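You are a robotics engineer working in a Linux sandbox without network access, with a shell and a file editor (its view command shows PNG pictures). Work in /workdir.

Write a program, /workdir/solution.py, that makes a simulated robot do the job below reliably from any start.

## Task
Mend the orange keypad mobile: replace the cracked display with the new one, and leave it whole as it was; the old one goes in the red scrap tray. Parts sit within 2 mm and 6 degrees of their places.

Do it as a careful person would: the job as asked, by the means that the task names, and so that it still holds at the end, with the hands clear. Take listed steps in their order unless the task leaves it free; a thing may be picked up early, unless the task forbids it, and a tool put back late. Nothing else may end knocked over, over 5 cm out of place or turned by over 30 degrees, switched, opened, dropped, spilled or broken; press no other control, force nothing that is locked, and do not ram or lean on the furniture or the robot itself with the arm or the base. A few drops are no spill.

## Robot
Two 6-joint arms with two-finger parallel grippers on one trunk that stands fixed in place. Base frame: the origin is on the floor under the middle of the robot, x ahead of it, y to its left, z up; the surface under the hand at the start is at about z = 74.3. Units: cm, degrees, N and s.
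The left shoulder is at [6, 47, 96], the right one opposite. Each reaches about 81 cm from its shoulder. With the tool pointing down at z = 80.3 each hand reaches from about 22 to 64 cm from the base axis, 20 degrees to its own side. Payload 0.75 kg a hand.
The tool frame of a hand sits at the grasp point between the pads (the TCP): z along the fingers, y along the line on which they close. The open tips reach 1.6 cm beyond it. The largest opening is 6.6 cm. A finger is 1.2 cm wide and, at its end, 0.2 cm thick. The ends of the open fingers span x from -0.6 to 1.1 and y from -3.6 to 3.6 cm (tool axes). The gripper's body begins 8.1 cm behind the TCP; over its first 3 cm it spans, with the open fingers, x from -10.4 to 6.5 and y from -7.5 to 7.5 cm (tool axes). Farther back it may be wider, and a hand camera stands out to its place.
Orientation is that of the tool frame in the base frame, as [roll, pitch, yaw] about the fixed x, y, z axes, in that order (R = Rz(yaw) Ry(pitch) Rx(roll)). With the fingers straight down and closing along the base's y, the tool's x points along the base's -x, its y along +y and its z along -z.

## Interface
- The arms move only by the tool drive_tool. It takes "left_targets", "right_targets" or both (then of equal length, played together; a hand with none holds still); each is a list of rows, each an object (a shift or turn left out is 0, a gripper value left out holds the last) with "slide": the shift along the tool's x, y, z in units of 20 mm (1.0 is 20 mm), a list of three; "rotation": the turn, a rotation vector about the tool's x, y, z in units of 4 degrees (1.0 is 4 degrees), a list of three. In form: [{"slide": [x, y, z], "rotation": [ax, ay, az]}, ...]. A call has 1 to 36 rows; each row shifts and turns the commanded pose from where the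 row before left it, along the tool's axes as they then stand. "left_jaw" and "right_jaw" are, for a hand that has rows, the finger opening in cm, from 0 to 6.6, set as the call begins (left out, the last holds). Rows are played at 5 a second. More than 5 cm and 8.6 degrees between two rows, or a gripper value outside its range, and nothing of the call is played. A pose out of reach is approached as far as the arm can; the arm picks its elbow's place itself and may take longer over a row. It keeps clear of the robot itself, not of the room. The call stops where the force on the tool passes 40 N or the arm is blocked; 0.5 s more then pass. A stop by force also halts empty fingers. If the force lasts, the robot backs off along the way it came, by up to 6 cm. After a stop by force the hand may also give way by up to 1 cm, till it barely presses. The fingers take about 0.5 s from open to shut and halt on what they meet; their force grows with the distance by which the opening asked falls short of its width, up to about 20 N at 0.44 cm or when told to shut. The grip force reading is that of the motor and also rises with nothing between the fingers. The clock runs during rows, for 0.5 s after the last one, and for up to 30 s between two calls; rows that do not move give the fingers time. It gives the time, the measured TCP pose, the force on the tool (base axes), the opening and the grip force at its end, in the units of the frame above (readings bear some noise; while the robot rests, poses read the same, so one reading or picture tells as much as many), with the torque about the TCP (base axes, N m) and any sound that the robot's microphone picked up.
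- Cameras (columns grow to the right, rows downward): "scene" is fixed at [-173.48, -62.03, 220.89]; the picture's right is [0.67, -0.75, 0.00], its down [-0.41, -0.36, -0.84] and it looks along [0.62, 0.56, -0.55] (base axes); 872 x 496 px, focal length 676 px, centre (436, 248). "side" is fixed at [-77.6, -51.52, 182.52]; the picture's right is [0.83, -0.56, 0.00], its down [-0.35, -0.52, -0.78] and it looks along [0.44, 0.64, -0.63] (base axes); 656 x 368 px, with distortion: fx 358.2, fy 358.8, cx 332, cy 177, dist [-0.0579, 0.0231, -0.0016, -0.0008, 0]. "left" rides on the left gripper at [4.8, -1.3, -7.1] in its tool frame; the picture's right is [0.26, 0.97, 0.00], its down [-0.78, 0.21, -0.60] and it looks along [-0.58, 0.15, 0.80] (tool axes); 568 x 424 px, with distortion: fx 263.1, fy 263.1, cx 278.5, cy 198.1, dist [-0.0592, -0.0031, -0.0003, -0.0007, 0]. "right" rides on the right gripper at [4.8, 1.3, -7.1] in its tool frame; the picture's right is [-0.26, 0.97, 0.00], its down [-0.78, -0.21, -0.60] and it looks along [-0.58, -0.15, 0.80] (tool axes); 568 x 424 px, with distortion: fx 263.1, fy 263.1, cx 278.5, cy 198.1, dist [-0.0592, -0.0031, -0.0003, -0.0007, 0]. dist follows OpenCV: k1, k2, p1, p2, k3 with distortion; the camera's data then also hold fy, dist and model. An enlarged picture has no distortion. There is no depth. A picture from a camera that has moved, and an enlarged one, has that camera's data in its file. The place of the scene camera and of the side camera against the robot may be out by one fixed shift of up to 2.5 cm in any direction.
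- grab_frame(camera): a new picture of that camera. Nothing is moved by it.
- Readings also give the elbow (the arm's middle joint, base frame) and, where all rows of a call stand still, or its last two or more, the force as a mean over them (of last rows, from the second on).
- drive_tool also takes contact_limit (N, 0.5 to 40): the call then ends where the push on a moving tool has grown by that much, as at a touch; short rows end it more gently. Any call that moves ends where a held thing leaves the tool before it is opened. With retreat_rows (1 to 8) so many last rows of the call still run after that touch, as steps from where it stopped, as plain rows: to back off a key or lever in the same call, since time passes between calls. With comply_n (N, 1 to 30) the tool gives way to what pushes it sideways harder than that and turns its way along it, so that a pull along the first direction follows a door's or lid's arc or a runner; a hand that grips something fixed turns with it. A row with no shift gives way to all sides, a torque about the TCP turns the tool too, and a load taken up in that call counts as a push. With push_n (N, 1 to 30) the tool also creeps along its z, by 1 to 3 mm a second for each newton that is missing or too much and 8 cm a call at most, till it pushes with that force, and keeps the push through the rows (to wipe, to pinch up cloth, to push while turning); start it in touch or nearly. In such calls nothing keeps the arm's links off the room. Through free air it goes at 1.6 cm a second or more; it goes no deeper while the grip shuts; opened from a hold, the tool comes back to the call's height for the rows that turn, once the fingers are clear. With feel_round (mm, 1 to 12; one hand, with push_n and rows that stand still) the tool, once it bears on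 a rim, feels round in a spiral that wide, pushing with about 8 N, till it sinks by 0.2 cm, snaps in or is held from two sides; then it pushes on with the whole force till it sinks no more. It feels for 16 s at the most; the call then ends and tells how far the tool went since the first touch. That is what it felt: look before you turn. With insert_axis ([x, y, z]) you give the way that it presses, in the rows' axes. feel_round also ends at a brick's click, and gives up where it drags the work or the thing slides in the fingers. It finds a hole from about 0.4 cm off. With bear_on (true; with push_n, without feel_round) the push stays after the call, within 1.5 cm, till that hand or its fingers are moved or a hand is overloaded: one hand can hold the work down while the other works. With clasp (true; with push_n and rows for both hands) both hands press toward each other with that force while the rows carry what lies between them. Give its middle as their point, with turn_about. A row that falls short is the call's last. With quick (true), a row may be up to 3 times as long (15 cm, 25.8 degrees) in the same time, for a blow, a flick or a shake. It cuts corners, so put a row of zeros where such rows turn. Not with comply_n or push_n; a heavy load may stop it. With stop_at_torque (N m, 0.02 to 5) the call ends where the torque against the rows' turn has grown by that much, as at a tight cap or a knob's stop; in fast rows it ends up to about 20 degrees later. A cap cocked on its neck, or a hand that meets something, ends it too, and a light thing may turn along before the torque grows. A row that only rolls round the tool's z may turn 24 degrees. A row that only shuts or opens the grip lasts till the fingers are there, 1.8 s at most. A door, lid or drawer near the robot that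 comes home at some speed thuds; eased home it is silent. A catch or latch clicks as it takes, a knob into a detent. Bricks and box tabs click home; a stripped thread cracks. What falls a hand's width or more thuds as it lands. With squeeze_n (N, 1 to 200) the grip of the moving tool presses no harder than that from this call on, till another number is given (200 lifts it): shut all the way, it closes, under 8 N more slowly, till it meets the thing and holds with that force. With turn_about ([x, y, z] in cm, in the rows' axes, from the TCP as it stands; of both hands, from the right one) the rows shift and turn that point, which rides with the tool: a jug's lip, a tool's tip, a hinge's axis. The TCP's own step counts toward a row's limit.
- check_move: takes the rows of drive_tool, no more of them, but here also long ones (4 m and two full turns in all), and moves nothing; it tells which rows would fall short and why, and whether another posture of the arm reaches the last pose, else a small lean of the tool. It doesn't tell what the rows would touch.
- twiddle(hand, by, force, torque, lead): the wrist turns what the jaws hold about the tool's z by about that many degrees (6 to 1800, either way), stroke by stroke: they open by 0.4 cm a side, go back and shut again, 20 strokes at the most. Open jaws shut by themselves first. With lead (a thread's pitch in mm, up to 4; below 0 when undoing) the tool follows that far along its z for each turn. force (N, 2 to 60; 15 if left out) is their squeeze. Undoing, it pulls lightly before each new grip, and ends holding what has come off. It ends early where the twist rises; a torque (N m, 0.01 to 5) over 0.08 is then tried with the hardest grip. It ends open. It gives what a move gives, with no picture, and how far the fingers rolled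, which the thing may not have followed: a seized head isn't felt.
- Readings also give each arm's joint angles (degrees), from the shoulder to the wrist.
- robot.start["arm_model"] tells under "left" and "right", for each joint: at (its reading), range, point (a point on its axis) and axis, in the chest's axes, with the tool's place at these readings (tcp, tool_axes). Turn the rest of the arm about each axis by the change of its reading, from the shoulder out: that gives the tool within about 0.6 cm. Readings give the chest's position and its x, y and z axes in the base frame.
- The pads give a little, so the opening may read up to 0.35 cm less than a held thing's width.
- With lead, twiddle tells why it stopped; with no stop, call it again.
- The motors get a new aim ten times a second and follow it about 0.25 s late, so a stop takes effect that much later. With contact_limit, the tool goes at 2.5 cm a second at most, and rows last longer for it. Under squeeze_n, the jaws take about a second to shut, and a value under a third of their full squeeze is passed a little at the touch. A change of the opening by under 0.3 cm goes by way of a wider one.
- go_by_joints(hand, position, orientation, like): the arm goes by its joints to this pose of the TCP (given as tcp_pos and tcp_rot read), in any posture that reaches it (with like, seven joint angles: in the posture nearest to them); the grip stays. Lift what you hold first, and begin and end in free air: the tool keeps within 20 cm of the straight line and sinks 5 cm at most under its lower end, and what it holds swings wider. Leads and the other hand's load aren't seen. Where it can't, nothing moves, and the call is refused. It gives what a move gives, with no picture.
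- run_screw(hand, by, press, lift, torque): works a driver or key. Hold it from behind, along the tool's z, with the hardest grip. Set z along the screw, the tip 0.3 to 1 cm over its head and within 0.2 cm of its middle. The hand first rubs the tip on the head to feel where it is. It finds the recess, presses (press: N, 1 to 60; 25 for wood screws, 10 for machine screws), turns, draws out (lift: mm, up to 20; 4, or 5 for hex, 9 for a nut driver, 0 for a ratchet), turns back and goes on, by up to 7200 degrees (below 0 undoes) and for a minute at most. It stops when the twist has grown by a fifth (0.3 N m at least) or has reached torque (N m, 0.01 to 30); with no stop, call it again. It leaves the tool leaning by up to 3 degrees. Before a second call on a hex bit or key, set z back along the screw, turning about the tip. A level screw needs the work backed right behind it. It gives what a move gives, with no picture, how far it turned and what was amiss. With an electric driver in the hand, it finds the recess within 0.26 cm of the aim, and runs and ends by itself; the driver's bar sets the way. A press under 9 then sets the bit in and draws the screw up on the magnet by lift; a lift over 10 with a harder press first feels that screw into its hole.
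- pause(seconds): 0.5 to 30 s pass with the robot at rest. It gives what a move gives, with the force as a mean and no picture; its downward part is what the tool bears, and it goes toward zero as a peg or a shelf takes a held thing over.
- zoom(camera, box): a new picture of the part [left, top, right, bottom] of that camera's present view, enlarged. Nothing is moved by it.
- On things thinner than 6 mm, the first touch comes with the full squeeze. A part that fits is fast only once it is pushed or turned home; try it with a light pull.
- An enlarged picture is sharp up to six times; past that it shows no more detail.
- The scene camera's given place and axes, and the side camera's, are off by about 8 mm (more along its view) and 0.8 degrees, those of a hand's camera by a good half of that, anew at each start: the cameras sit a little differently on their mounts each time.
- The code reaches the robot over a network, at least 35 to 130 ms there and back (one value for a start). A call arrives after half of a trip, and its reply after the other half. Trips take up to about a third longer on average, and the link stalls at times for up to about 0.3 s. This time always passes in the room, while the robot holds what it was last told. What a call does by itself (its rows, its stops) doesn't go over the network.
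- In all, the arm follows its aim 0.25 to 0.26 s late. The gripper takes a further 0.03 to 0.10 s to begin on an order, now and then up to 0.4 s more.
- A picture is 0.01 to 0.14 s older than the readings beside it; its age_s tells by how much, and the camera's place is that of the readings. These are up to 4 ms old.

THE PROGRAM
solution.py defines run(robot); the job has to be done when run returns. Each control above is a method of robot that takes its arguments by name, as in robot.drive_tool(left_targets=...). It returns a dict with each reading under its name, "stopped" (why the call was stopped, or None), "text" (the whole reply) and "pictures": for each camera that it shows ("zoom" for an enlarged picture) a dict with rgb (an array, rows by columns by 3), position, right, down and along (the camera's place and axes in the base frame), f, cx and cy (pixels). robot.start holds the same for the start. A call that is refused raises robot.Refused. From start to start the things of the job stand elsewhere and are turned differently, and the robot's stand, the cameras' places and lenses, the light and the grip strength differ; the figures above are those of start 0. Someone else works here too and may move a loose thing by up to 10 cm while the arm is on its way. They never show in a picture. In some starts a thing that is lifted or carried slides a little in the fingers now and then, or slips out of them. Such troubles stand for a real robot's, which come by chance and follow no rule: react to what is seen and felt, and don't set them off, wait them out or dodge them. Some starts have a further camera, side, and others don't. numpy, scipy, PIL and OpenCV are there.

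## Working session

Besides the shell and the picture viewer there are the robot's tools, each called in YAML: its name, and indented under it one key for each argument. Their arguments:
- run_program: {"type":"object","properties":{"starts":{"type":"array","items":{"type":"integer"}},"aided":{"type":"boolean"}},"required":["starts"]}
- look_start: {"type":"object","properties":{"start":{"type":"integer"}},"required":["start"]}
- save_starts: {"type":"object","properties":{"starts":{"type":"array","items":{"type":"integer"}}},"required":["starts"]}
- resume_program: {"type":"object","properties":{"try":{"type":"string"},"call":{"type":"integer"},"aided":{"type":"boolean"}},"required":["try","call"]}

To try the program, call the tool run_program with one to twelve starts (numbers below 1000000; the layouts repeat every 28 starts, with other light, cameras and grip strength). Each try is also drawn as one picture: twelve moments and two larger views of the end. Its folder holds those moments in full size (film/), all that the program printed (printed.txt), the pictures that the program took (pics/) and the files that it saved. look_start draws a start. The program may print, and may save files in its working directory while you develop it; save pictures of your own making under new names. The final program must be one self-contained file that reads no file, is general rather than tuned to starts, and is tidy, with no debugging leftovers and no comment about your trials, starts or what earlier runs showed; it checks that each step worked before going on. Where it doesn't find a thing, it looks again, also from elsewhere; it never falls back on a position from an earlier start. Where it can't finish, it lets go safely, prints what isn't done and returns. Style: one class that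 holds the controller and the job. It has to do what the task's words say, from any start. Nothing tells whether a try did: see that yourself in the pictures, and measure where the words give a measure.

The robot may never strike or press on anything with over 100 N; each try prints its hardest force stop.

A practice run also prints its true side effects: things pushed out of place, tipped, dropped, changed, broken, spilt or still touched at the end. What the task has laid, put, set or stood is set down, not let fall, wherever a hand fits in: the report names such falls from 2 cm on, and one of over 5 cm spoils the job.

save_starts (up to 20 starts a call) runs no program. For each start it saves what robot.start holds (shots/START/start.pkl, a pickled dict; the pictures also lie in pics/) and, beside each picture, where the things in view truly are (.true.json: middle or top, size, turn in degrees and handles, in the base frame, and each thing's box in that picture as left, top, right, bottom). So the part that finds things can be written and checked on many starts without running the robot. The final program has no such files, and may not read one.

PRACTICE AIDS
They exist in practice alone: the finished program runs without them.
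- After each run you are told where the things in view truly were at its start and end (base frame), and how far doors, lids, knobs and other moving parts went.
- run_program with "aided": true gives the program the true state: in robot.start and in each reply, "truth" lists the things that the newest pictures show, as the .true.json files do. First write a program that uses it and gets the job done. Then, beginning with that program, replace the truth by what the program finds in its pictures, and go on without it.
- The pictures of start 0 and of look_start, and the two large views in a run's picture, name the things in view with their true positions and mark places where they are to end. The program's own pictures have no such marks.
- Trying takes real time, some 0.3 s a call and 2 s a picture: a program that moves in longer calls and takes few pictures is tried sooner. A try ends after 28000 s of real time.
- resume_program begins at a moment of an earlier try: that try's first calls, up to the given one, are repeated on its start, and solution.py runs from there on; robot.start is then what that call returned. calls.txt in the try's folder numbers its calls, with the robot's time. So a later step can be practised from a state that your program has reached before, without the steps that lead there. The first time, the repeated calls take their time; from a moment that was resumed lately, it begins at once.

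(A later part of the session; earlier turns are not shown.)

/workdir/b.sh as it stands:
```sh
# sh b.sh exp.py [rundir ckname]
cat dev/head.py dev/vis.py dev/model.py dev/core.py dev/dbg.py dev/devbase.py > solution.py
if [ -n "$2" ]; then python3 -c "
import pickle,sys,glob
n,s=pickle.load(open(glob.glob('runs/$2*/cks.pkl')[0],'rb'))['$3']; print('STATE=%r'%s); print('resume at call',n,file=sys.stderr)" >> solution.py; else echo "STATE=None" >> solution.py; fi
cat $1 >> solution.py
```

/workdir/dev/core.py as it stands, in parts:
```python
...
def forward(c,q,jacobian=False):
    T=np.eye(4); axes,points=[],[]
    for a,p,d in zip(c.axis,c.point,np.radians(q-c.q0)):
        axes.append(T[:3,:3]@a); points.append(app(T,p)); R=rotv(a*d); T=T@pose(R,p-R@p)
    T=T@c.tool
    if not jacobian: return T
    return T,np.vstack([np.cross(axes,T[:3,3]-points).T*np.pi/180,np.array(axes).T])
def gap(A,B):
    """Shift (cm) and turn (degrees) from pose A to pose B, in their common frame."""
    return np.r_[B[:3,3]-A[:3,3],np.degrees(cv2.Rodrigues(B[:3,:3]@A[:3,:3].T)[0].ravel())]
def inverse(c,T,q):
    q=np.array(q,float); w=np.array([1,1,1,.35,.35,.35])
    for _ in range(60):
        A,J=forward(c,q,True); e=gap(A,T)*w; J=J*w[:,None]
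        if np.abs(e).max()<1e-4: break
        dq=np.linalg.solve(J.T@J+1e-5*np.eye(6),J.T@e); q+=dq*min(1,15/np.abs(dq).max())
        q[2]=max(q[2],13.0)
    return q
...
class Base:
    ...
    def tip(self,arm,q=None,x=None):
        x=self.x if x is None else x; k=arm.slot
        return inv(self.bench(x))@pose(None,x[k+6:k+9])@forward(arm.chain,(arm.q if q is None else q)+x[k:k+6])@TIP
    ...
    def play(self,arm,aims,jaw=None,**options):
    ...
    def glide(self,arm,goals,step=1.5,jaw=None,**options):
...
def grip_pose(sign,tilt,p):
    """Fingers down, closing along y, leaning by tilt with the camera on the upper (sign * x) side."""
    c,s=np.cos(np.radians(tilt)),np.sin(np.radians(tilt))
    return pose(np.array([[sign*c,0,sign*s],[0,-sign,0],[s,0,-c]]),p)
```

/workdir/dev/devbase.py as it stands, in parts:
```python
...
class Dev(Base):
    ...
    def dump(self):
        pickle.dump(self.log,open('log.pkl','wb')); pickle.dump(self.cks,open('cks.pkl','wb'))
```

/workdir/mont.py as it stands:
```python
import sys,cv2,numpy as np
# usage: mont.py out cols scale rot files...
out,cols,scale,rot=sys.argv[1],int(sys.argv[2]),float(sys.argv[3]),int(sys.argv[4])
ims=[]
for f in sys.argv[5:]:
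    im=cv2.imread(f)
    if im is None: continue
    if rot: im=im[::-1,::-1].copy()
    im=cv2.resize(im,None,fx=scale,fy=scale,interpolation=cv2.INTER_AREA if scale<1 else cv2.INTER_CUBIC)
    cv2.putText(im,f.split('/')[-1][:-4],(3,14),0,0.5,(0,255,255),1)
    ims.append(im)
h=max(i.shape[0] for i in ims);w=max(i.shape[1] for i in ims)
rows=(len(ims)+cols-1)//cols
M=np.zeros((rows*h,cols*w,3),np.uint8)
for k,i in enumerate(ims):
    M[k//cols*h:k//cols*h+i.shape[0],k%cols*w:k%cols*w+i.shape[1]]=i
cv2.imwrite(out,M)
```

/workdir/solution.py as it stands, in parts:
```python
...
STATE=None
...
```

```bash
cd /workdir; head -20 runs/012_start0/printed.txt; ls runs/012_start0/pics; python3 mont.py m.png 2 1.0 0 $(ls runs/012_start0/pics/*zoom.png | tail -7 | head -4); python3 -c "
import cv2,glob
print([cv2.imread(f).shape for f in sorted(glob.glob('runs/012_start0/pics/*zoom.png'))])"
```

```text
mount left [ 4.347 -1.295 -8.739] [-0.412 -0.086 -0.141] 0.756578947368421
fix left share 0.97 n 148 jump [ 0.87 -0.08  0.29  0.33 -0.96  1.46] tip [  0.97 -12.86   9.91]
fix left share 0.97 n 711 jump [ 0.02  0.04  0.08 -0.21 -0.9  -0.43] tip [-0.18  0.17  7.93]
fix left share 0.86 n 574 jump [ 0.01  0.   -0.02 -0.08 -0.1   0.05] tip [0.04 0.01 3.34]
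 t=15.3 tip [ 0.1  -0.08  1.84] w 6.53 0.0 F [ 1.1 -1.   2.2] e [-0.1 -0.4  0.2  0.1 -0.6  0. ]
shut t=17.1 tip [0.07 0.01 1.78] w 5.35 20.2 F [-1.8  1.3  6. ] e [-0.  -0.3 -0.2  0.1  0.1  0.2]
pull t=17.9 tip [ 0.06 -0.01  1.79] w 5.35 19.9 F [ 1.6 -3.6 -1.3] e [-0.  -1.1 -0.4 -0.1  0.9  0.4]
pull t=18.6 tip [ 0.05 -0.02  1.78] w 5.35 20.1 F [  9.3 -10.7  -9.1] e [-0.  -1.8 -0.7 -0.1  1.8  0.6]
  ! 19.4 None ['heard: pop, pop']
pull t=19.4 tip [-0.02 -0.3   2.4 ] w 5.35 20.0 F [ 8.7 -8.6 -4.8] e [-0.1 -1.9 -0.8 -0.2  1.3 -0.4]
pull t=20.2 tip [ 0.01 -0.58  3.19] w 5.35 19.5 F [ 2.8 -4.2 -2.9] e [-0.3 -1.9 -0.7 -0.3  0.7 -0.4]
 t=24.4 tip [ -0.03 -18.07  -0.92] w 5.35 20.5 F [-0.3 -0.4  2.1] e [-0.1 -0.2 -0.3  0.4 -0.1 -0.4]
lower t=25.6 tip [  0.1  -17.98  -1.2 ] w 5.35 20.0 F [-1.5  3.2  1.5] e [-0.1 -0.2 -1.1 -0.  -0.   0.2]
lower t=26.8 tip [  0.25 -17.74  -1.43] w 5.35 20.4 F [-0.7  1.4  0.8] e [ 0.  -0.1 -0.9 -0.1  0.1  0.1]
lower t=27.9 tip [  0.23 -17.91  -1.7 ] w 5.35 20.2 F [-0.3 -1.8  3.3] e [-0.   0.2 -0.4  0.1  0.3 -0. ]
lower t=29.3 tip [  0.26 -17.87  -1.75] w 5.35 19.7 F [-3.6  7.6 13.9] e [-0.1  0.6 -0.9  0.  -0.3 -0.3]
lower t=30.9 tip [  0.39 -17.8   -1.77] w 5.35 20.2 F [-5.3 13.4 20.7] e [ 0.1  1.  -0.7 -0.1 -0.8 -0. ]
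ease t=32.1 tip [  0.06 -17.9   -1.35] w 5.35 20.1 F [ 3.1 -4.  -3.2] e [ 0.2 -1.6 -0.4 -0.3  0.4  0.7]
open t=33.9 tip [  0.04 -17.9   -1.35] w 6.59 0.1 F [-0.4  0.5 -0.5] e [ 0.1 -1.6 -0.4 -0.1  0.4  0.7]
   truth new display [15.73  6.09 -1.25] [5.2, 4.2, 0.5] -89.0 13 [-2.  -0.3]
000_left.json
000_left.png
000_right.json
000_right.png
000_scene.json
000_scene.png
000_side.json
000_side.png
005_zoom.json
005_zoom.png
007_zoom.json
007_zoom.png
008_left.json
008_left.png
011_left.json
011_left.png
013_left.json
013_left.png
031_left.json
031_left.png
034_left.json
034_left.png
035_zoom.json
035_zoom.png
037_left.json
037_left.png
038_zoom.json
038_zoom.png
040_left.json
040_left.png
041_zoom.json
041_zoom.png
044_left.json
044_left.png
045_zoom.json
045_zoom.png
047_left.json
047_left.png
048_zoom.json
048_zoom.png
050_left.json
050_left.png
051_zoom.json
051_zoom.png
054_left.json
054_left.png
055_zoom.json
055_zoom.png
[(421, 568, 3), (421, 568, 3), (421, 568, 3), (421, 568, 3), (421, 568, 3), (421, 568, 3), (421, 568, 3), (421, 568, 3), (421, 568, 3)]
```

View /workdir/m.png

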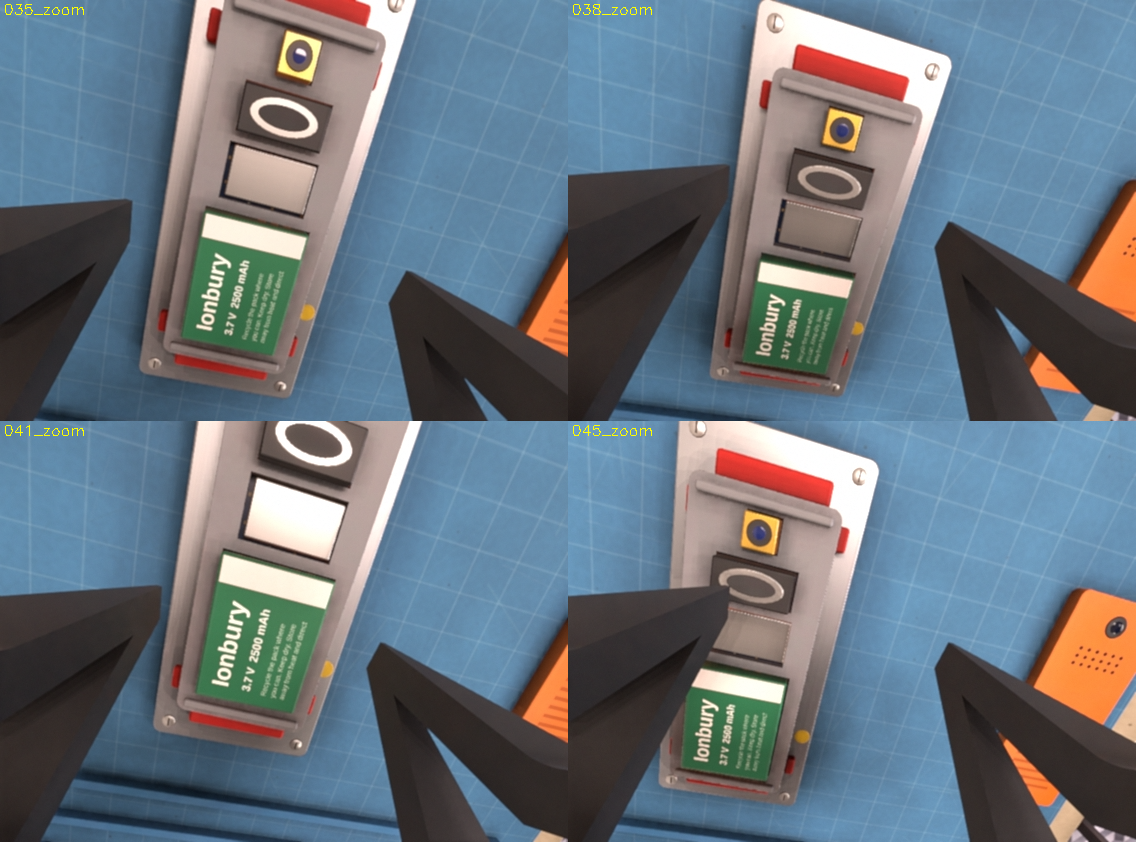

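```bash
cd /workdir; python3 mont.py m.png 2 1.5 0 $(ls runs/012_start0/pics/*zoom.png | tail -4); ls runs/012_start0/film
```

```text
00_0s.png
01_5s.png
02_12s.png
03_12s.png
04_17s.png
05_24s.png
06_31s.png
07_38s.png
08_44s.png
09_44s.png
10_50s.png
11_50s.png
```

View /workdir/m.png

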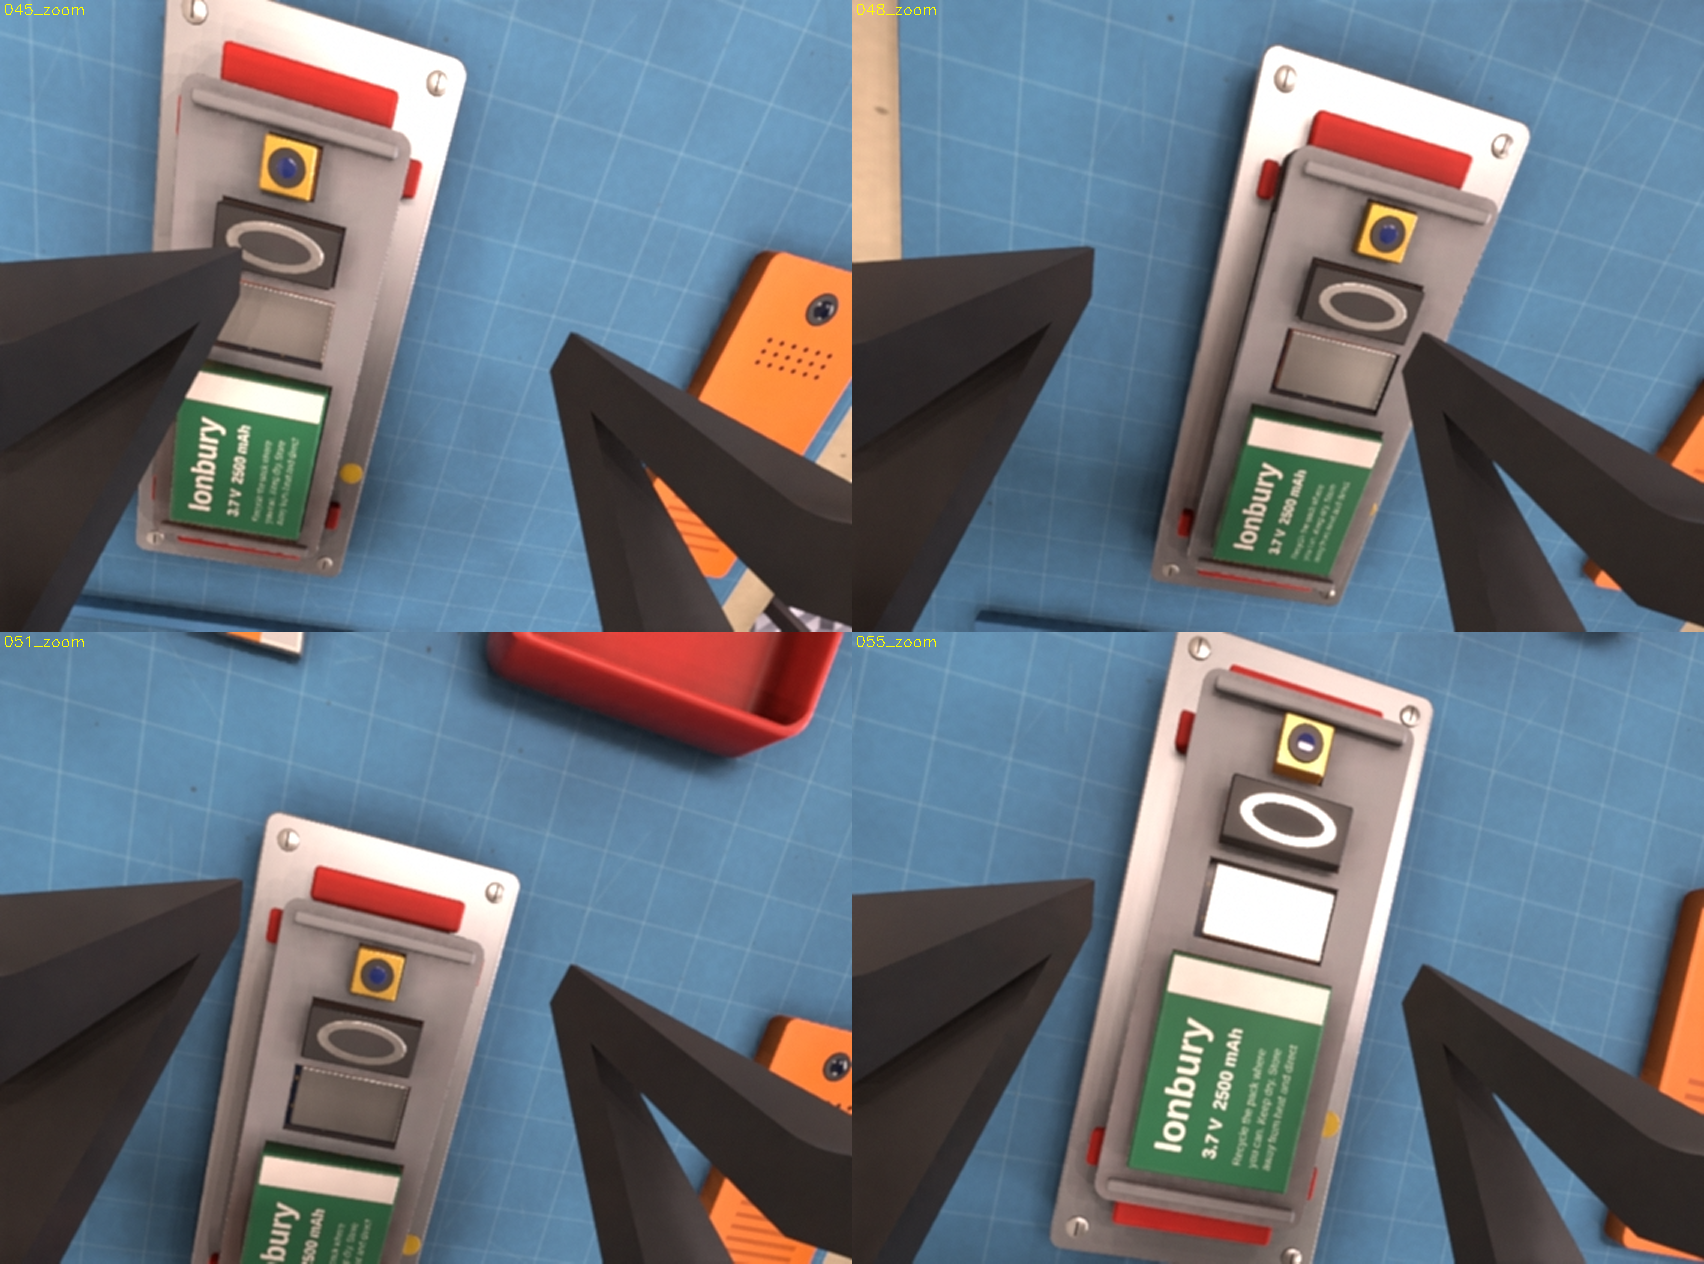

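View /workdir/runs/012_start0/film.png

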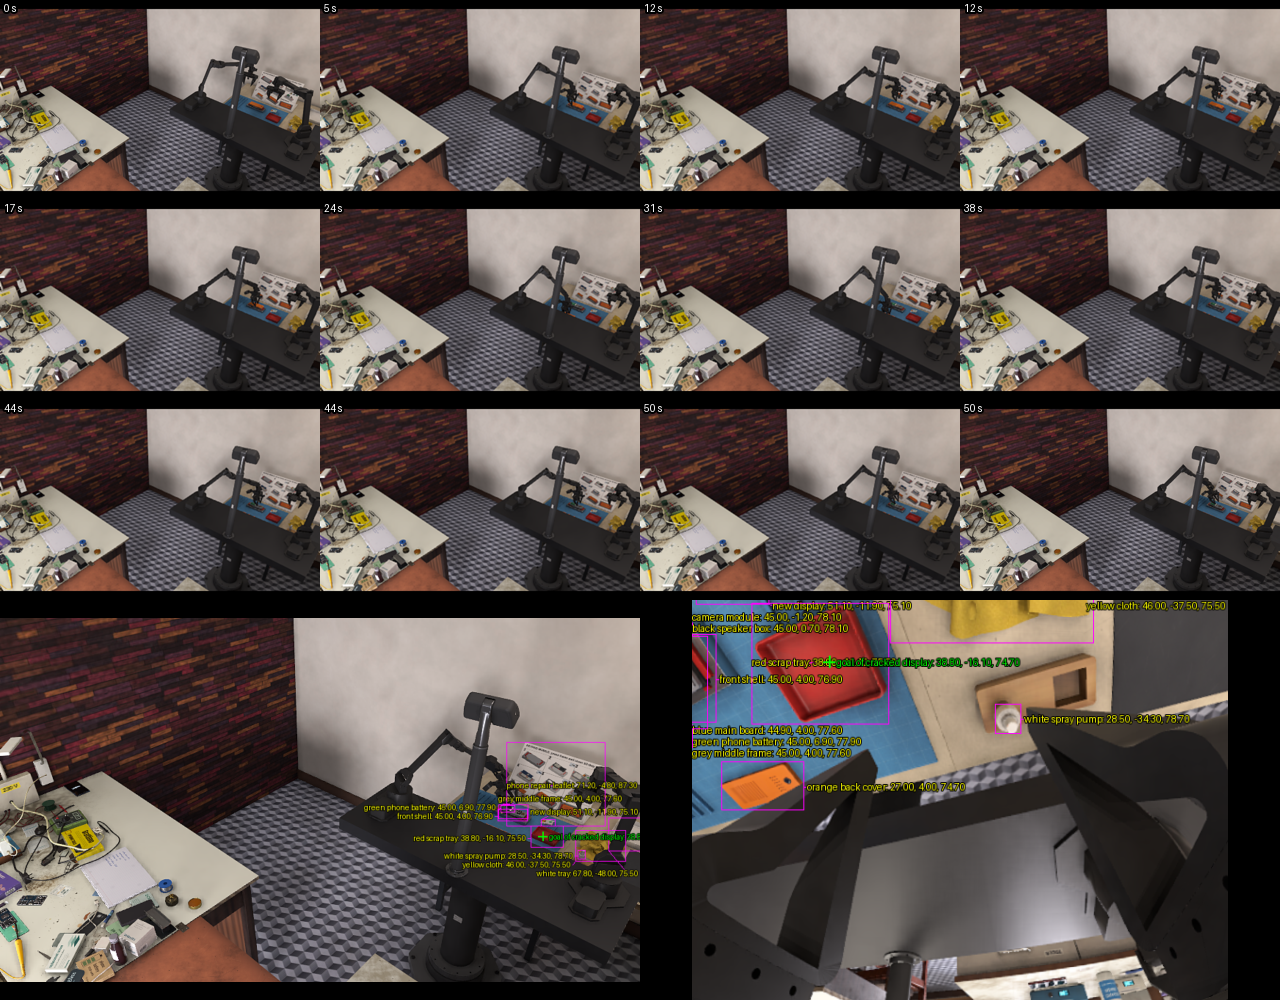

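```bash
cd /workdir; cat > dev/e8.py <<'E'
def trim(S,arm,G,tol=0.025,tries=7,first=0.7):
    """wrist-only"""
    e=arm.sag.copy(); way=np.zeros(6); out=[]
    for k in range(tries+1):
        T=S.tip(arm); g=gap(T,G)[[0,1,5]]; out.append(np.hypot(*g[:2]))
        print('   ',k,'err mm',(g*[10,10,1]).round(2),'z',round((T[2,3]-G[2,3])*10,1),'e',(inverse(arm.chain,arm.aim,arm.q)-arm.q).round(2),'q',arm.q.round(2))
        if (np.abs(g[:2]).max()<tol and abs(g[2])<0.3) or k==tries: break
        J=np.stack([gap(T,S.tip(arm,arm.q+d*1e-2))[[0,1,5]]*100 for d in np.eye(6)[3:]],1)
        dq=np.r_[0,0,0,np.linalg.solve(J,g)]; small=np.r_[9,9,9,.05,.03,.15]
        e=inverse(arm.chain,arm.aim,arm.q)-arm.q
        for j in range(6):
            if j<3:
                if k==0: e[j]=arm.sag[j]
            elif abs(dq[j])>small[j]:
                s=np.sign(dq[j])
                if s!=way[j]: e[j]=arm.sag[j]+s*PLAY[j]*first
                e[j]+=dq[j]; way[j]=s
        S.play(arm,[forward(arm.chain,arm.q+e)])
    return out
def run(robot):
    S=Dev(robot,STATE); L=S.arms['left']; R=S.arms['right']; rng=np.random.default_rng(0)
    try:
        for i in range(14):
            p=np.array([rng.uniform(-3,5),0,5.]); G=grip_pose(1,15,p)
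            S.glide(L,[grip_pose(1,15,p+[0,0,2]),G]); o=trim(S,L,G); print('trial',i,(np.array(o)*10).round(2))
            A=S.tip(L); q=L.q.copy()
            e=L.sag.copy(); e[1]+=PLAY[1]+0.4; S.play(L,[forward(L.chain,L.q+e)]); print('  shoulder step',gap(A,S.tip(L)).round(2),(L.q-q).round(2))
    finally: S.dump()
E
sh b.sh dev/e8.py 012 end
```

```text
resume at call 47
```

resume_program:
  try: "012_start0"
  call: 47
  aided: true

```text
start 0: the program ran to its end; ended at 151 s after 110 calls; force stops 0; side effects: none; picture: runs/013_start0/film.png
truly, at the start (base frame, cm): new display middle [51.1, -11.9, 75.1], turned -89.0 degrees; front shell middle [45.0, 4.0, 76.9], turned -90.0 degrees; grey middle frame middle [45.0, 4.0, 77.3], turned -90.0 degrees; orange back cover middle [45.0, 4.0, 78.2], turned -90.0 degrees; red scrap tray top [38.8, -16.1, 74.7], turned 89.0 degrees; red scrap tray middle [38.8, -16.1, 75.5], turned 89.0 degrees; white spray pump middle [28.5, -34.3, 78.7], turned -90.0 degrees; yellow cloth middle [46.0, -37.5, 75.5]; phone repair leaflet middle [71.2, -4.8, 87.3], turned -91.0 degrees
truly, at the end (base frame, cm): new display middle [51.1, -11.9, 75.1], turned -89.0 degrees; blue main board middle [44.8, 4.0, 77.7], turned -91.0 degrees; green phone battery middle [44.8, 6.9, 78.0], turned -91.0 degrees; black speaker box middle [44.7, 0.6, 78.1], turned -91.0 degrees; camera module middle [44.7, -1.2, 78.1], turned -90.0 degrees; front shell middle [45.0, 4.0, 76.9], turned -90.0 degrees; grey middle frame middle [44.8, 4.0, 77.7], turned -91.0 degrees; orange back cover middle [27.0, 4.1, 74.7], turned -90.0 degrees; red scrap tray top [38.8, -16.1, 74.7], turned 89.0 degrees; white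 spray pump middle [28.5, -34.3, 78.7], turned -90.0 degrees; red scrap tray middle [38.8, -16.1, 75.5], turned 89.0 degrees; yellow cloth middle [46.0, -37.5, 75.5]; phone repair leaflet middle [71.2, -4.8, 87.3], turned -91.0 degrees; white tray middle [67.8, -48.0, 75.5], turned -90.0 degrees
-1.24 -0.91  0.13  0.45  0.02] q [ 41.28  42.39  72.01  12.82  56.81 123.55]
trial 11 [0.95 1.16 1.12 0.7  1.03 0.13]
  shoulder step [-0.12 -0.15 -0.37 -0.09  0.21 -0.11] [ 0.04  0.09  0.57 -0.03 -0.44 -0.17]
    0 err mm [0.32 2.66 0.02] z -1.3 e [-0.09  0.33 -1.58  0.02  0.66 -0.02] q [ 46.73  53.36  50.73  10.29  66.49 132.24]
    1 err mm [ 0.45  1.31 -0.02] z -4.2 e [-0.02 -1.39 -0.84 -0.38 -0.09  0.  ] q [ 46.75  53.45  51.12   9.97  65.66 132.22]
    2 err mm [ 0.34 -1.09 -0.1 ] z -4.0 e [ 0.01 -1.25 -1.15 -0.22  0.35  0.02] q [ 46.72  53.3   51.43   9.65  64.87 132.2 ]
    3 err mm [-0.52  0.07 -0.13] z -4.0 e [-0.01 -1.26 -1.15  0.17  0.24 -0.29] q [ 46.74  53.32  51.42  10.02  64.92 132.16]
    4 err mm [0.09 0.03 0.5 ] z -7.0 e [ 0.03 -1.34 -1.6  -0.41  0.87  0.52] q [ 46.7   53.39  51.88  10.05  64.38 131.35]
    5 err mm [0.29 0.06 0.53] z -6.9 e [ 0.06 -1.36 -1.54 -0.49  0.74  0.76] q [ 46.66  53.41  51.82  10.13  64.5  131.29]
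    6 err mm [-1.74 -0.35 -0.38] z -5.8 e [ 0.04 -1.22 -1.7  -0.02  0.18  0.52] q [ 46.69  53.28  51.98  10.45  63.91 132.05]
    7 err mm [-2.24 -1.43  0.01] z -5.6 e [ 0.04 -1.25 -1.64 -0.46  0.77  0.02] q [ 46.69  53.3   51.92  10.33  63.67 131.63]
trial 12 [2.68 1.39 1.14 0.52 0.09 0.29 1.77 2.66]
  shoulder step [-0.07 -0.05 -0.37  0.01  0.01 -0.08] [-0.02  0.06  0.61  0.09 -0.64 -0.26]
    0 err mm [ 1.06 -0.17  0.27] z -2.3 e [ 0.28 -0.43 -0.36 -0.3  -0.02  0.68] q [ 41.35  43.24  70.45  12.68  58.35 123.83]
    1 err mm [-0.55 -0.18 -0.34] z -2.7 e [ 0.   -1.23 -0.79  0.03  0.25  0.45] q [ 41.35  43.17  70.79  13.21  57.62 124.07]
    2 err mm [-0.85 -1.17  0.05] z -3.2 e [ 0.01 -1.27 -0.84 -0.29  0.64  0.02] q [ 41.35  43.21  70.84  13.14  57.25 123.61]
    3 err mm [0.5  0.81 0.29] z -3.7 e [-0.   -1.29 -0.82 -0.24  0.37  0.39] q [ 41.36  43.23  70.82  13.09  57.91 123.55]
    4 err mm [-0.12 -1.03 -0.02] z -3.3 e [ 0.02 -1.28 -0.8  -0.14 -0.14  0.4 ] q [ 41.34  43.22  70.8   12.99  57.46 123.78]
    5 err mm [-0.36  0.24 -0.22] z -3.2 e [ 0.02 -1.26 -0.85  0.08  0.2   0.29] q [ 41.33  43.2   70.85  13.31  57.65 123.89]
    6 err mm [-0.25 -0.08  0.13] z -3.1 e [ 0.03 -1.23 -0.88 -0.32  0.28  0.02] q [ 41.33  43.17  70.88  13.24  57.56 123.53]
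    7 err mm [-0.25 -0.08  0.13] z -3.1 e [ 0.03 -1.23 -0.88 -0.37  0.34  0.35] q [ 41.33  43.17  70.88  13.24  57.56 123.53]
trial 13 [1.08 0.58 1.45 0.95 1.04 0.43 0.27 0.27]
  shoulder step [-0.02 -0.02 -0.18  0.    0.1  -0.1 ] [ 0.02  0.15  0.07 -0.05 -0.14 -0.09]
```

```bash
cd /workdir; head -90 runs/013_start0/printed.txt; grep trial runs/013_start0/printed.txt
```

```text
    0 err mm [0.01 0.66 0.35] z 1.0 e [ 0.09  0.07 -0.65 -0.13  0.06  0.45] q [ 45.29  50.15  56.53  10.99  64.13 129.73]
    1 err mm [ 0.97 -0.31 -0.01] z -0.8 e [ 0.01 -1.37 -0.64 -0.03 -0.15  0.16] q [ 45.28  50.22  56.72  10.65  63.8  130.11]
    2 err mm [ 0.02  0.31 -0.16] z -0.3 e [-0.01 -1.38 -0.56  0.27 -0.31  0.05] q [ 45.3   50.23  56.64  10.92  63.86 130.22]
    3 err mm [-1.12 -1.76  0.26] z -0.1 e [-0.01 -1.39 -0.56 -0.16  0.26  0.18] q [ 45.3   50.24  56.64  10.78  63.22 129.7 ]
    4 err mm [0.31 0.96 0.27] z -0.5 e [ 0.02 -1.36 -0.64  0.03 -0.03  0.51] q [ 45.27  50.21  56.72  11.07  63.95 129.73]
    5 err mm [-0.74 -0.35  0.09] z 0.3 e [ 0.03 -1.33 -0.6  -0.38 -0.22  0.68] q [ 45.26  50.18  56.68  11.09  63.58 129.82]
    6 err mm [ 0.77 -1.09 -0.36] z -0.1 e [ 0.01 -1.26 -0.74  0.07  0.38  0.2 ] q [ 45.28  50.11  56.82  10.53  63.55 130.46]
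    7 err mm [-0.42 -0.21  0.12] z 0.5 e [ 0.04 -1.36 -0.49  0.1   0.21 -0.01] q [ 45.25  50.21  56.56  11.07  63.81 129.83]
trial 0 [0.66 1.02 0.31 2.09 1.01 0.82 1.33 0.47]
  shoulder step [-0.08 -0.13 -0.46 -0.39  0.4   0.  ] [ 0.04  0.46 -0.05 -0.04  0.14  0.09]
    0 err mm [-1.53  1.03  0.29] z -0.3 e [-0.17 -0.15 -0.46  0.21  0.26  0.08] q [ 43.32  45.6   65.52  11.56  60.07 126.68]
    1 err mm [-0.13  0.75 -0.01] z -1.0 e [-0.   -1.34 -0.44 -0.41  0.03  0.2 ] q [ 43.32  45.64  65.52  11.15  60.22 127.18]
    2 err mm [0.52 0.22 0.05] z -1.1 e [-0.02 -1.32 -0.46 -0.28 -0.47  0.13] q [ 43.34  45.61  65.53  10.84  60.2  127.25]
    3 err mm [-0.74 -1.63 -0.16] z -0.6 e [ 0.02 -1.33 -0.43  0.26 -0.05  0.1 ] q [ 43.31  45.62  65.5   10.91  59.65 127.28]
    4 err mm [-0.88  0.75 -0.08] z -0.3 e [ 0.02 -1.35 -0.33 -0.08 -0.01  0.22] q [ 43.31  45.64  65.4   11.38  60.27 127.16]
    5 err mm [-0.03  0.51 -0.13] z -1.1 e [-0.01 -1.3  -0.55 -0.3   0.21  0.07] q [ 43.33  45.6   65.62  11.07  60.06 127.31]
    6 err mm [ 0.23 -0.5   0.03] z -0.8 e [-0.01 -1.39 -0.26 -0.09 -0.64  0.07] q [ 43.34  45.69  65.33  10.76  60.25 127.31]
    7 err mm [-0.67  0.4  -0.03] z -0.2 e [ 0.01 -1.26 -0.48 -0.11  0.39  0.26] q [ 43.31  45.55  65.55  11.26  60.07 127.12]
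trial 1 [1.84 0.76 0.57 1.79 1.16 0.51 0.55 0.79]
  shoulder step [-0.06 -0.08 -0.2  -0.09  0.1  -0.02] [ 0.01  0.05  0.29  0.01 -0.2  -0.05]
    0 err mm [ 1.43  1.01 -0.03] z -0.4 e [ 0.13  0.26 -1.29 -0.12  0.66  0.3 ] q [ 41.55  42.63  71.23  12.48  57.72 124.29]
    1 err mm [ 0.99  0.78 -0.03] z -2.8 e [-0.01 -1.34 -0.96  0.27  0.14 -0.11] q [ 41.55  42.67  71.74  12.66  56.79 124.  ]
    2 err mm [-0.38  0.3   0.11] z -2.5 e [-0.01 -1.32 -1.    0.1   0.19  0.09] q [ 41.55  42.65  71.78  12.96  56.41 123.64]
    3 err mm [ 0.05 -0.01  0.19] z -2.5 e [-0.   -1.31 -1.01 -0.26  0.19  0.38] q [ 41.55  42.64  71.79  12.82  56.41 123.62]
trial 2 [1.75 1.26 0.48 0.05]
  shoulder step [-0.07 -0.03 -0.14  0.01  0.1  -0.1 ] [-0.01  0.04  0.2  -0.04 -0.16 -0.13]
    0 err mm [ 1.11 -0.25 -0.  ] z -0.0 e [ 0.2  -0.04 -0.62 -0.04  0.16  0.25] q [ 41.32  42.67  71.06  12.46  58.03 124.11]
    1 err mm [-0.36 -1.56  0.11] z 0.3 e [ 0.02 -1.37 -0.35  0.37 -0.07 -0.02] q [ 41.3   42.74  70.95  12.69  57.63 123.78]
    2 err mm [-1.56 -0.13  0.18] z 0.0 e [ 0.02 -1.35 -0.52 -0.07  0.67  0.33] q [ 41.3   42.72  71.13  13.3   57.51 123.42]
    3 err mm [0.85 0.92 0.37] z -0.6 e [ 0.05 -1.34 -0.53 -0.28  0.33  0.53] q [ 41.27  42.71  71.14  12.92  58.12 123.5 ]
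    4 err mm [-0.6  -1.27 -0.34] z -0.1 e [ 0.06 -1.35 -0.49  0.28 -0.03  0.24] q [ 41.26  42.72  71.1   12.96  57.47 124.05]
    5 err mm [ 0.03 -0.2  -0.01] z -0.0 e [ 0.02 -1.28 -0.58  0.43  0.28 -0.25] q [ 41.3   42.65  71.18  12.87  57.71 123.84]
trial 3 [1.14 1.6  1.57 1.25 1.4  0.2 ]
  shoulder step [-0.08 -0.1  -0.51 -0.38  0.31 -0.1 ] [-0.01  0.54 -0.03  0.04  0.   -0.12]
    0 err mm [-0.04  0.51 -0.13] z -0.6 e [-0.07 -0.1  -0.57  0.4   0.12 -0.36] q [ 46.46  53.05  51.16  10.02  66.38 132.17]
    1 err mm [ 0.31 -0.59  0.24] z -1.3 e [-0.03 -1.28 -0.62 -0.   -0.07 -0.02] q [ 46.49  53.02  51.33   9.66  66.01 131.83]
    2 err mm [-0.46 -0.62 -0.14] z -1.3 e [-0.   -1.24 -0.73  0.17  0.47  0.14] q [ 46.46  52.99  51.44   9.92  65.75 132.08]
    3 err mm [-0.46 -0.52 -0.14] z -1.4 e [-0.01 -1.23 -0.78  0.17  0.71  0.14] q [ 46.47  52.98  51.49   9.92  65.71 132.08]
    4 err mm [ 1.51  1.62 -0.22] z -4.5 e [-0.   -1.24 -1.29  0.12  0.8   0.05] q [ 46.47  52.98  52.     9.97  65.81 132.17]
    5 err mm [-0.8  -0.49  0.09] z -3.7 e [-0.02 -1.23 -1.27  0.06 -0.13 -0.04] q [ 46.48  52.97  51.98  10.03  65.   131.68]
    6 err mm [-1.41 -1.25  0.04] z -3.4 e [-0.04 -1.27 -1.16 -0.26  0.55  0.28] q [ 46.5   53.02  51.87   9.96  64.84 131.74]
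    7 err mm [-0.57 -0.48  0.1 ] z -3.4 e [-0.03 -1.23 -1.2  -0.32  0.76  0.45] q [ 46.49  52.97  51.91   9.94  65.13 131.74]
trial 4 [0.51 0.66 0.77 0.69 2.21 0.94 1.88 0.75]
  shoulder step [-0.14 -0.09 -0.26 -0.19  0.1   0.06] [-0.05 -0.08  0.65  0.1  -0.35 -0.09]
    0 err mm [ 1.31 -0.06 -0.22] z -0.8 e [ 0.14 -0.13 -0.55  0.15 -0.11 -0.22] q [ 46.8   54.8   47.78  10.03  68.11 132.95]
    1 err mm [0.09 0.89 0.16] z -3.5 e [-0.01 -1.26 -1.16  0.03  0.35  0.18] q [ 46.81  54.76  48.49  10.54  67.19 132.26]
    2 err mm [-0.01  0.67  0.23] z -3.3 e [-0.02 -1.25 -1.13 -0.34  0.19  0.39] q [ 46.82  54.75  48.46  10.48  67.16 132.21]
    3 err mm [-0.2  -1.07 -0.17] z -3.3 e [-0.01 -1.22 -1.22 -0.21  0.52  0.26] q [ 46.81  54.71  48.56  10.22  66.69 132.58]
    4 err mm [-0.96 -0.41 -0.19] z -2.8 e [ 0.02 -1.28 -1.03  0.05  0.2  -0.29] q [ 46.79  54.77  48.37  10.58  66.89 132.54]
    5 err mm [-0.11 -0.93  0.23] z -2.2 e [ 0.01 -1.16 -1.11 -0.09  0.41  0.07] q [ 46.79  54.66  48.44  10.28  66.93 132.17]
    6 err mm [-0.32 -0.07  0.01] z -2.2 e [-0.   -1.21 -1.01  0.24  0.41  0.17] q [ 46.8   54.71  48.35  10.44  67.14 132.43]
    7 err mm [-0.12  0.11 -0.09] z -3.1 e [-0.01 -1.17 -1.26 -0.3   0.71  0.1 ] q [ 46.81  54.67  48.6   10.44  66.91 132.49]
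trial 5 [1.31 0.89 0.67 1.09 1.05 0.94 0.33 0.17]
  shoulder step [-0.1  -0.1  -0.2  -0.19  0.2  -0.05] [-0.01  0.02  0.32  0.01 -0.05 -0.07]
    0 err mm [0.12 1.69 0.19] z -0.2 e [ 0.01 -0.03 -0.65 -0.06 -0.06  0.16] q [ 45.19  49.82  57.37  10.99  63.89 129.74]
    1 err mm [-0.16 -0.71 -0.37] z -0.9 e [-0.01 -1.31 -0.59 -0.14  0.03 -0.17] q [ 45.2   49.83  57.51  10.59  63.15 130.29]
    2 err mm [ 0.99  0.73 -0.26] z -1.3 e [ 0.   -1.32 -0.59  0.31 -0.18 -0.52] q [ 45.19  49.84  57.51  10.62  63.65 130.27]
    3 err mm [ 0.15  0.15 -0.04] z -0.8 e [-0.03 -1.27 -0.64  0.4  -0.36 -0.62] q [ 45.22  49.79  57.56  10.62  63.34 130.  ]
trial 6 [1.7  0.72 1.22 0.21]
  shoulder step [-0.02 -0.02 -0.37 -0.19  0.1  -0.14] [-0.03  0.41 -0.07  0.11 -0.09 -0.23]
    0 err mm [-1.05  1.06  0.13] z -2.5 e [-0.05 -0.59 -0.01  0.02 -0.2  -0.02] q [ 45.96  52.2   53.21  10.6   65.56 131.05]
    1 err mm [-0.6   0.33  0.19] z -3.1 e [-0.01 -1.4  -0.35 -0.4  -0.2   0.39] q [ 45.98  52.29  53.11  10.31  65.56 131.09]
    2 err mm [ 0.59 -1.04 -0.18] z -3.5 e [-0.01 -1.38 -0.39 -0.09  0.29  0.16] q [ 45.97  52.28  53.15   9.8   65.46 131.59]
    3 err mm [-0.39  0.2   0.16] z -3.3 e [-0.02 -1.33 -0.53  0.13  0.47  0.05] q [ 45.98  52.22  53.29  10.24  65.38 131.11]
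    4 err mm [0.96 1.69 0.23] z -5.2 e [-0.03 -1.32 -0.84 -0.37  0.38  0.42] q [ 45.99  52.22  53.6   10.24  65.49 131.07]
    5 err mm [-0.59 -2.03 -0.13] z -5.6 e [-0.02 -1.32 -1.03 -0.16  0.42  0.39] q [ 45.98  52.21  53.79   9.92  64.21 131.26]
    6 err mm [-0.63 -0.59 -0.26] z -6.7 e [-0.03 -1.25 -1.39  0.22  0.83  0.36] q [ 45.99  52.15  54.15  10.21  64.04 131.3 ]
    7 err mm [-0.66  0.06 -0.11] z -6.6 e [ 0.   -1.22 -1.45 -0.04  0.97 -0.14] q [ 45.96  52.12  54.21  10.47  64.13 131.05]
trial 7 [1.5  0.68 1.2  0.44 1.95 2.12 0.86 0.67]
  shoulder step [-0.14 -0.15 -0.25 -0.19  0.3  -0.04] [ 0.03 -0.01  0.46 -0.07 -0.09 -0.01]
    0 err mm [ 0.31 -0.14 -0.19] z -1.7 e [ 0.1  -0.21 -0.64  0.04  0.36 -0.07] q [ 44.73  49.12  59.05  11.05  62.75 129.39]
    1 err mm [-0.58  1.01  0.36] z -1.8 e [ 0.02 -1.3  -0.52 -0.15  0.36  0.34] q [ 44.71  49.12  59.11  11.55  62.74 128.64]
    2 err mm [-0.65 -0.6   0.15] z -2.0 e [ 0.01 -1.33 -0.5  -0.28 -0.11  0.39] q [ 44.71  49.15  59.1   11.25  62.4  128.88]
    3 err mm [-0.03 -0.19 -0.12] z -3.0 e [ 0.01 -1.31 -0.73 -0.23  0.5   0.34] q [ 44.72  49.13  59.33  11.2   62.28 129.16]
trial 8 [0.34 1.17 0.88 0.19]
  shoulder step [-0.09 -0.08 -0.4  -0.19  0.3  -0.04] [ 0.02  0.33  0.1  -0.08 -0.08 -0.02]
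    0 err mm [-2.5   1.31  0.14] z -1.3 e [-0.17 -0.43 -0.13  0.05  0.1  -0.1 ] q [ 47.24  55.5   46.57  10.07  68.26 133.05]
    1 err mm [ 0.51 -0.26  0.23] z -3.5 e [-0.   -1.33 -0.65 -0.1   0.38  0.42] q [ 47.24  55.54  46.77   9.13  68.24 133.17]
    2 err mm [-0.99 -0.76 -0.21] z -4.2 e [ 0.   -1.3  -0.95  0.14  0.35  0.36] q [ 47.23  55.5   47.07   9.39  67.5  133.42]
    3 err mm [-0.69 -0.44 -0.19] z -4.8 e [ 0.02 -1.29 -1.1  -0.4   0.53  0.43] q [ 47.21  55.49  47.22   9.48  67.45 133.34]
    4 err mm [ 0.66  0.74 -0.22] z -6.7 e [ 0.03 -1.3  -1.37 -0.45  0.62  0.39] q [ 47.2   55.51  47.49   9.47  67.57 133.39]
    5 err mm [-1.31 -2.43  0.12] z -6.0 e [ 0.02 -1.31 -1.33 -0.21  0.33  0.01] q [ 47.22  55.51  47.45   9.23  66.63 132.93]
    6 err mm [-1.86 -1.6  -0.03] z -5.5 e [ 0.01 -1.2  -1.49  0.17  0.94  0.3 ] q [ 47.23  55.4   47.61   9.5   66.55 133.02]
    7 err mm [-0.27  0.56  0.17] z -3.8 e [ 0.01 -1.28 -0.89 -0.35  0.16  0.23] q [ 47.23  55.48  47.01   9.51  67.99 133.09]
trial 9 [2.82 0.57 1.25 0.82 1.   2.75 2.46 0.62]
  shoulder step [-0.08 -0.03 -0.59 -0.09  0.2  -0.01] [-0.01  0.39  0.36 -0.03 -0.53 -0.11]
    0 err mm [-0.28  0.65  0.11] z -1.2 e [ 0.02 -0.21 -0.51  0.04  0.1   0.07] q [ 46.39  53.2   51.01  10.37  66.44 131.76]
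    1 err mm [ 0.27 -0.65  0.11] z -2.5 e [ 0.   -1.33 -0.64 -0.1   0.    0.08] q [ 46.38  53.22  51.21  10.03  66.01 131.76]
    2 err mm [-0.09  0.59  0.08] z -3.6 e [ 0.01 -1.3  -0.93  0.04  0.42  0.19] q [ 46.37  53.2   51.5   10.42  65.82 131.65]
    3 err mm [-0.82 -0.4  -0.  ] z -3.1 e [ 0.   -1.26 -0.97 -0.32 -0.09  0.15] q [ 46.38  53.16  51.54  10.37  65.47 131.68]
trial 0 [0.66 1.02 0.31 2.09 1.01 0.82 1.33 0.47]
trial 1 [1.84 0.76 0.57 1.79 1.16 0.51 0.55 0.79]
trial 2 [1.75 1.26 0.48 0.05]
trial 3 [1.14 1.6  1.57 1.25 1.4  0.2 ]
trial 4 [0.51 0.66 0.77 0.69 2.21 0.94 1.88 0.75]
trial 5 [1.31 0.89 0.67 1.09 1.05 0.94 0.33 0.17]
trial 6 [1.7  0.72 1.22 0.21]
trial 7 [1.5  0.68 1.2  0.44 1.95 2.12 0.86 0.67]
trial 8 [0.34 1.17 0.88 0.19]
trial 9 [2.82 0.57 1.25 0.82 1.   2.75 2.46 0.62]
trial 10 [0.71 0.7  0.6  0.91 1.17 0.45 0.96 2.54]
trial 11 [0.95 1.16 1.12 0.7  1.03 0.13]
trial 12 [2.68 1.39 1.14 0.52 0.09 0.29 1.77 2.66]
trial 13 [1.08 0.58 1.45 0.95 1.04 0.43 0.27 0.27]
```

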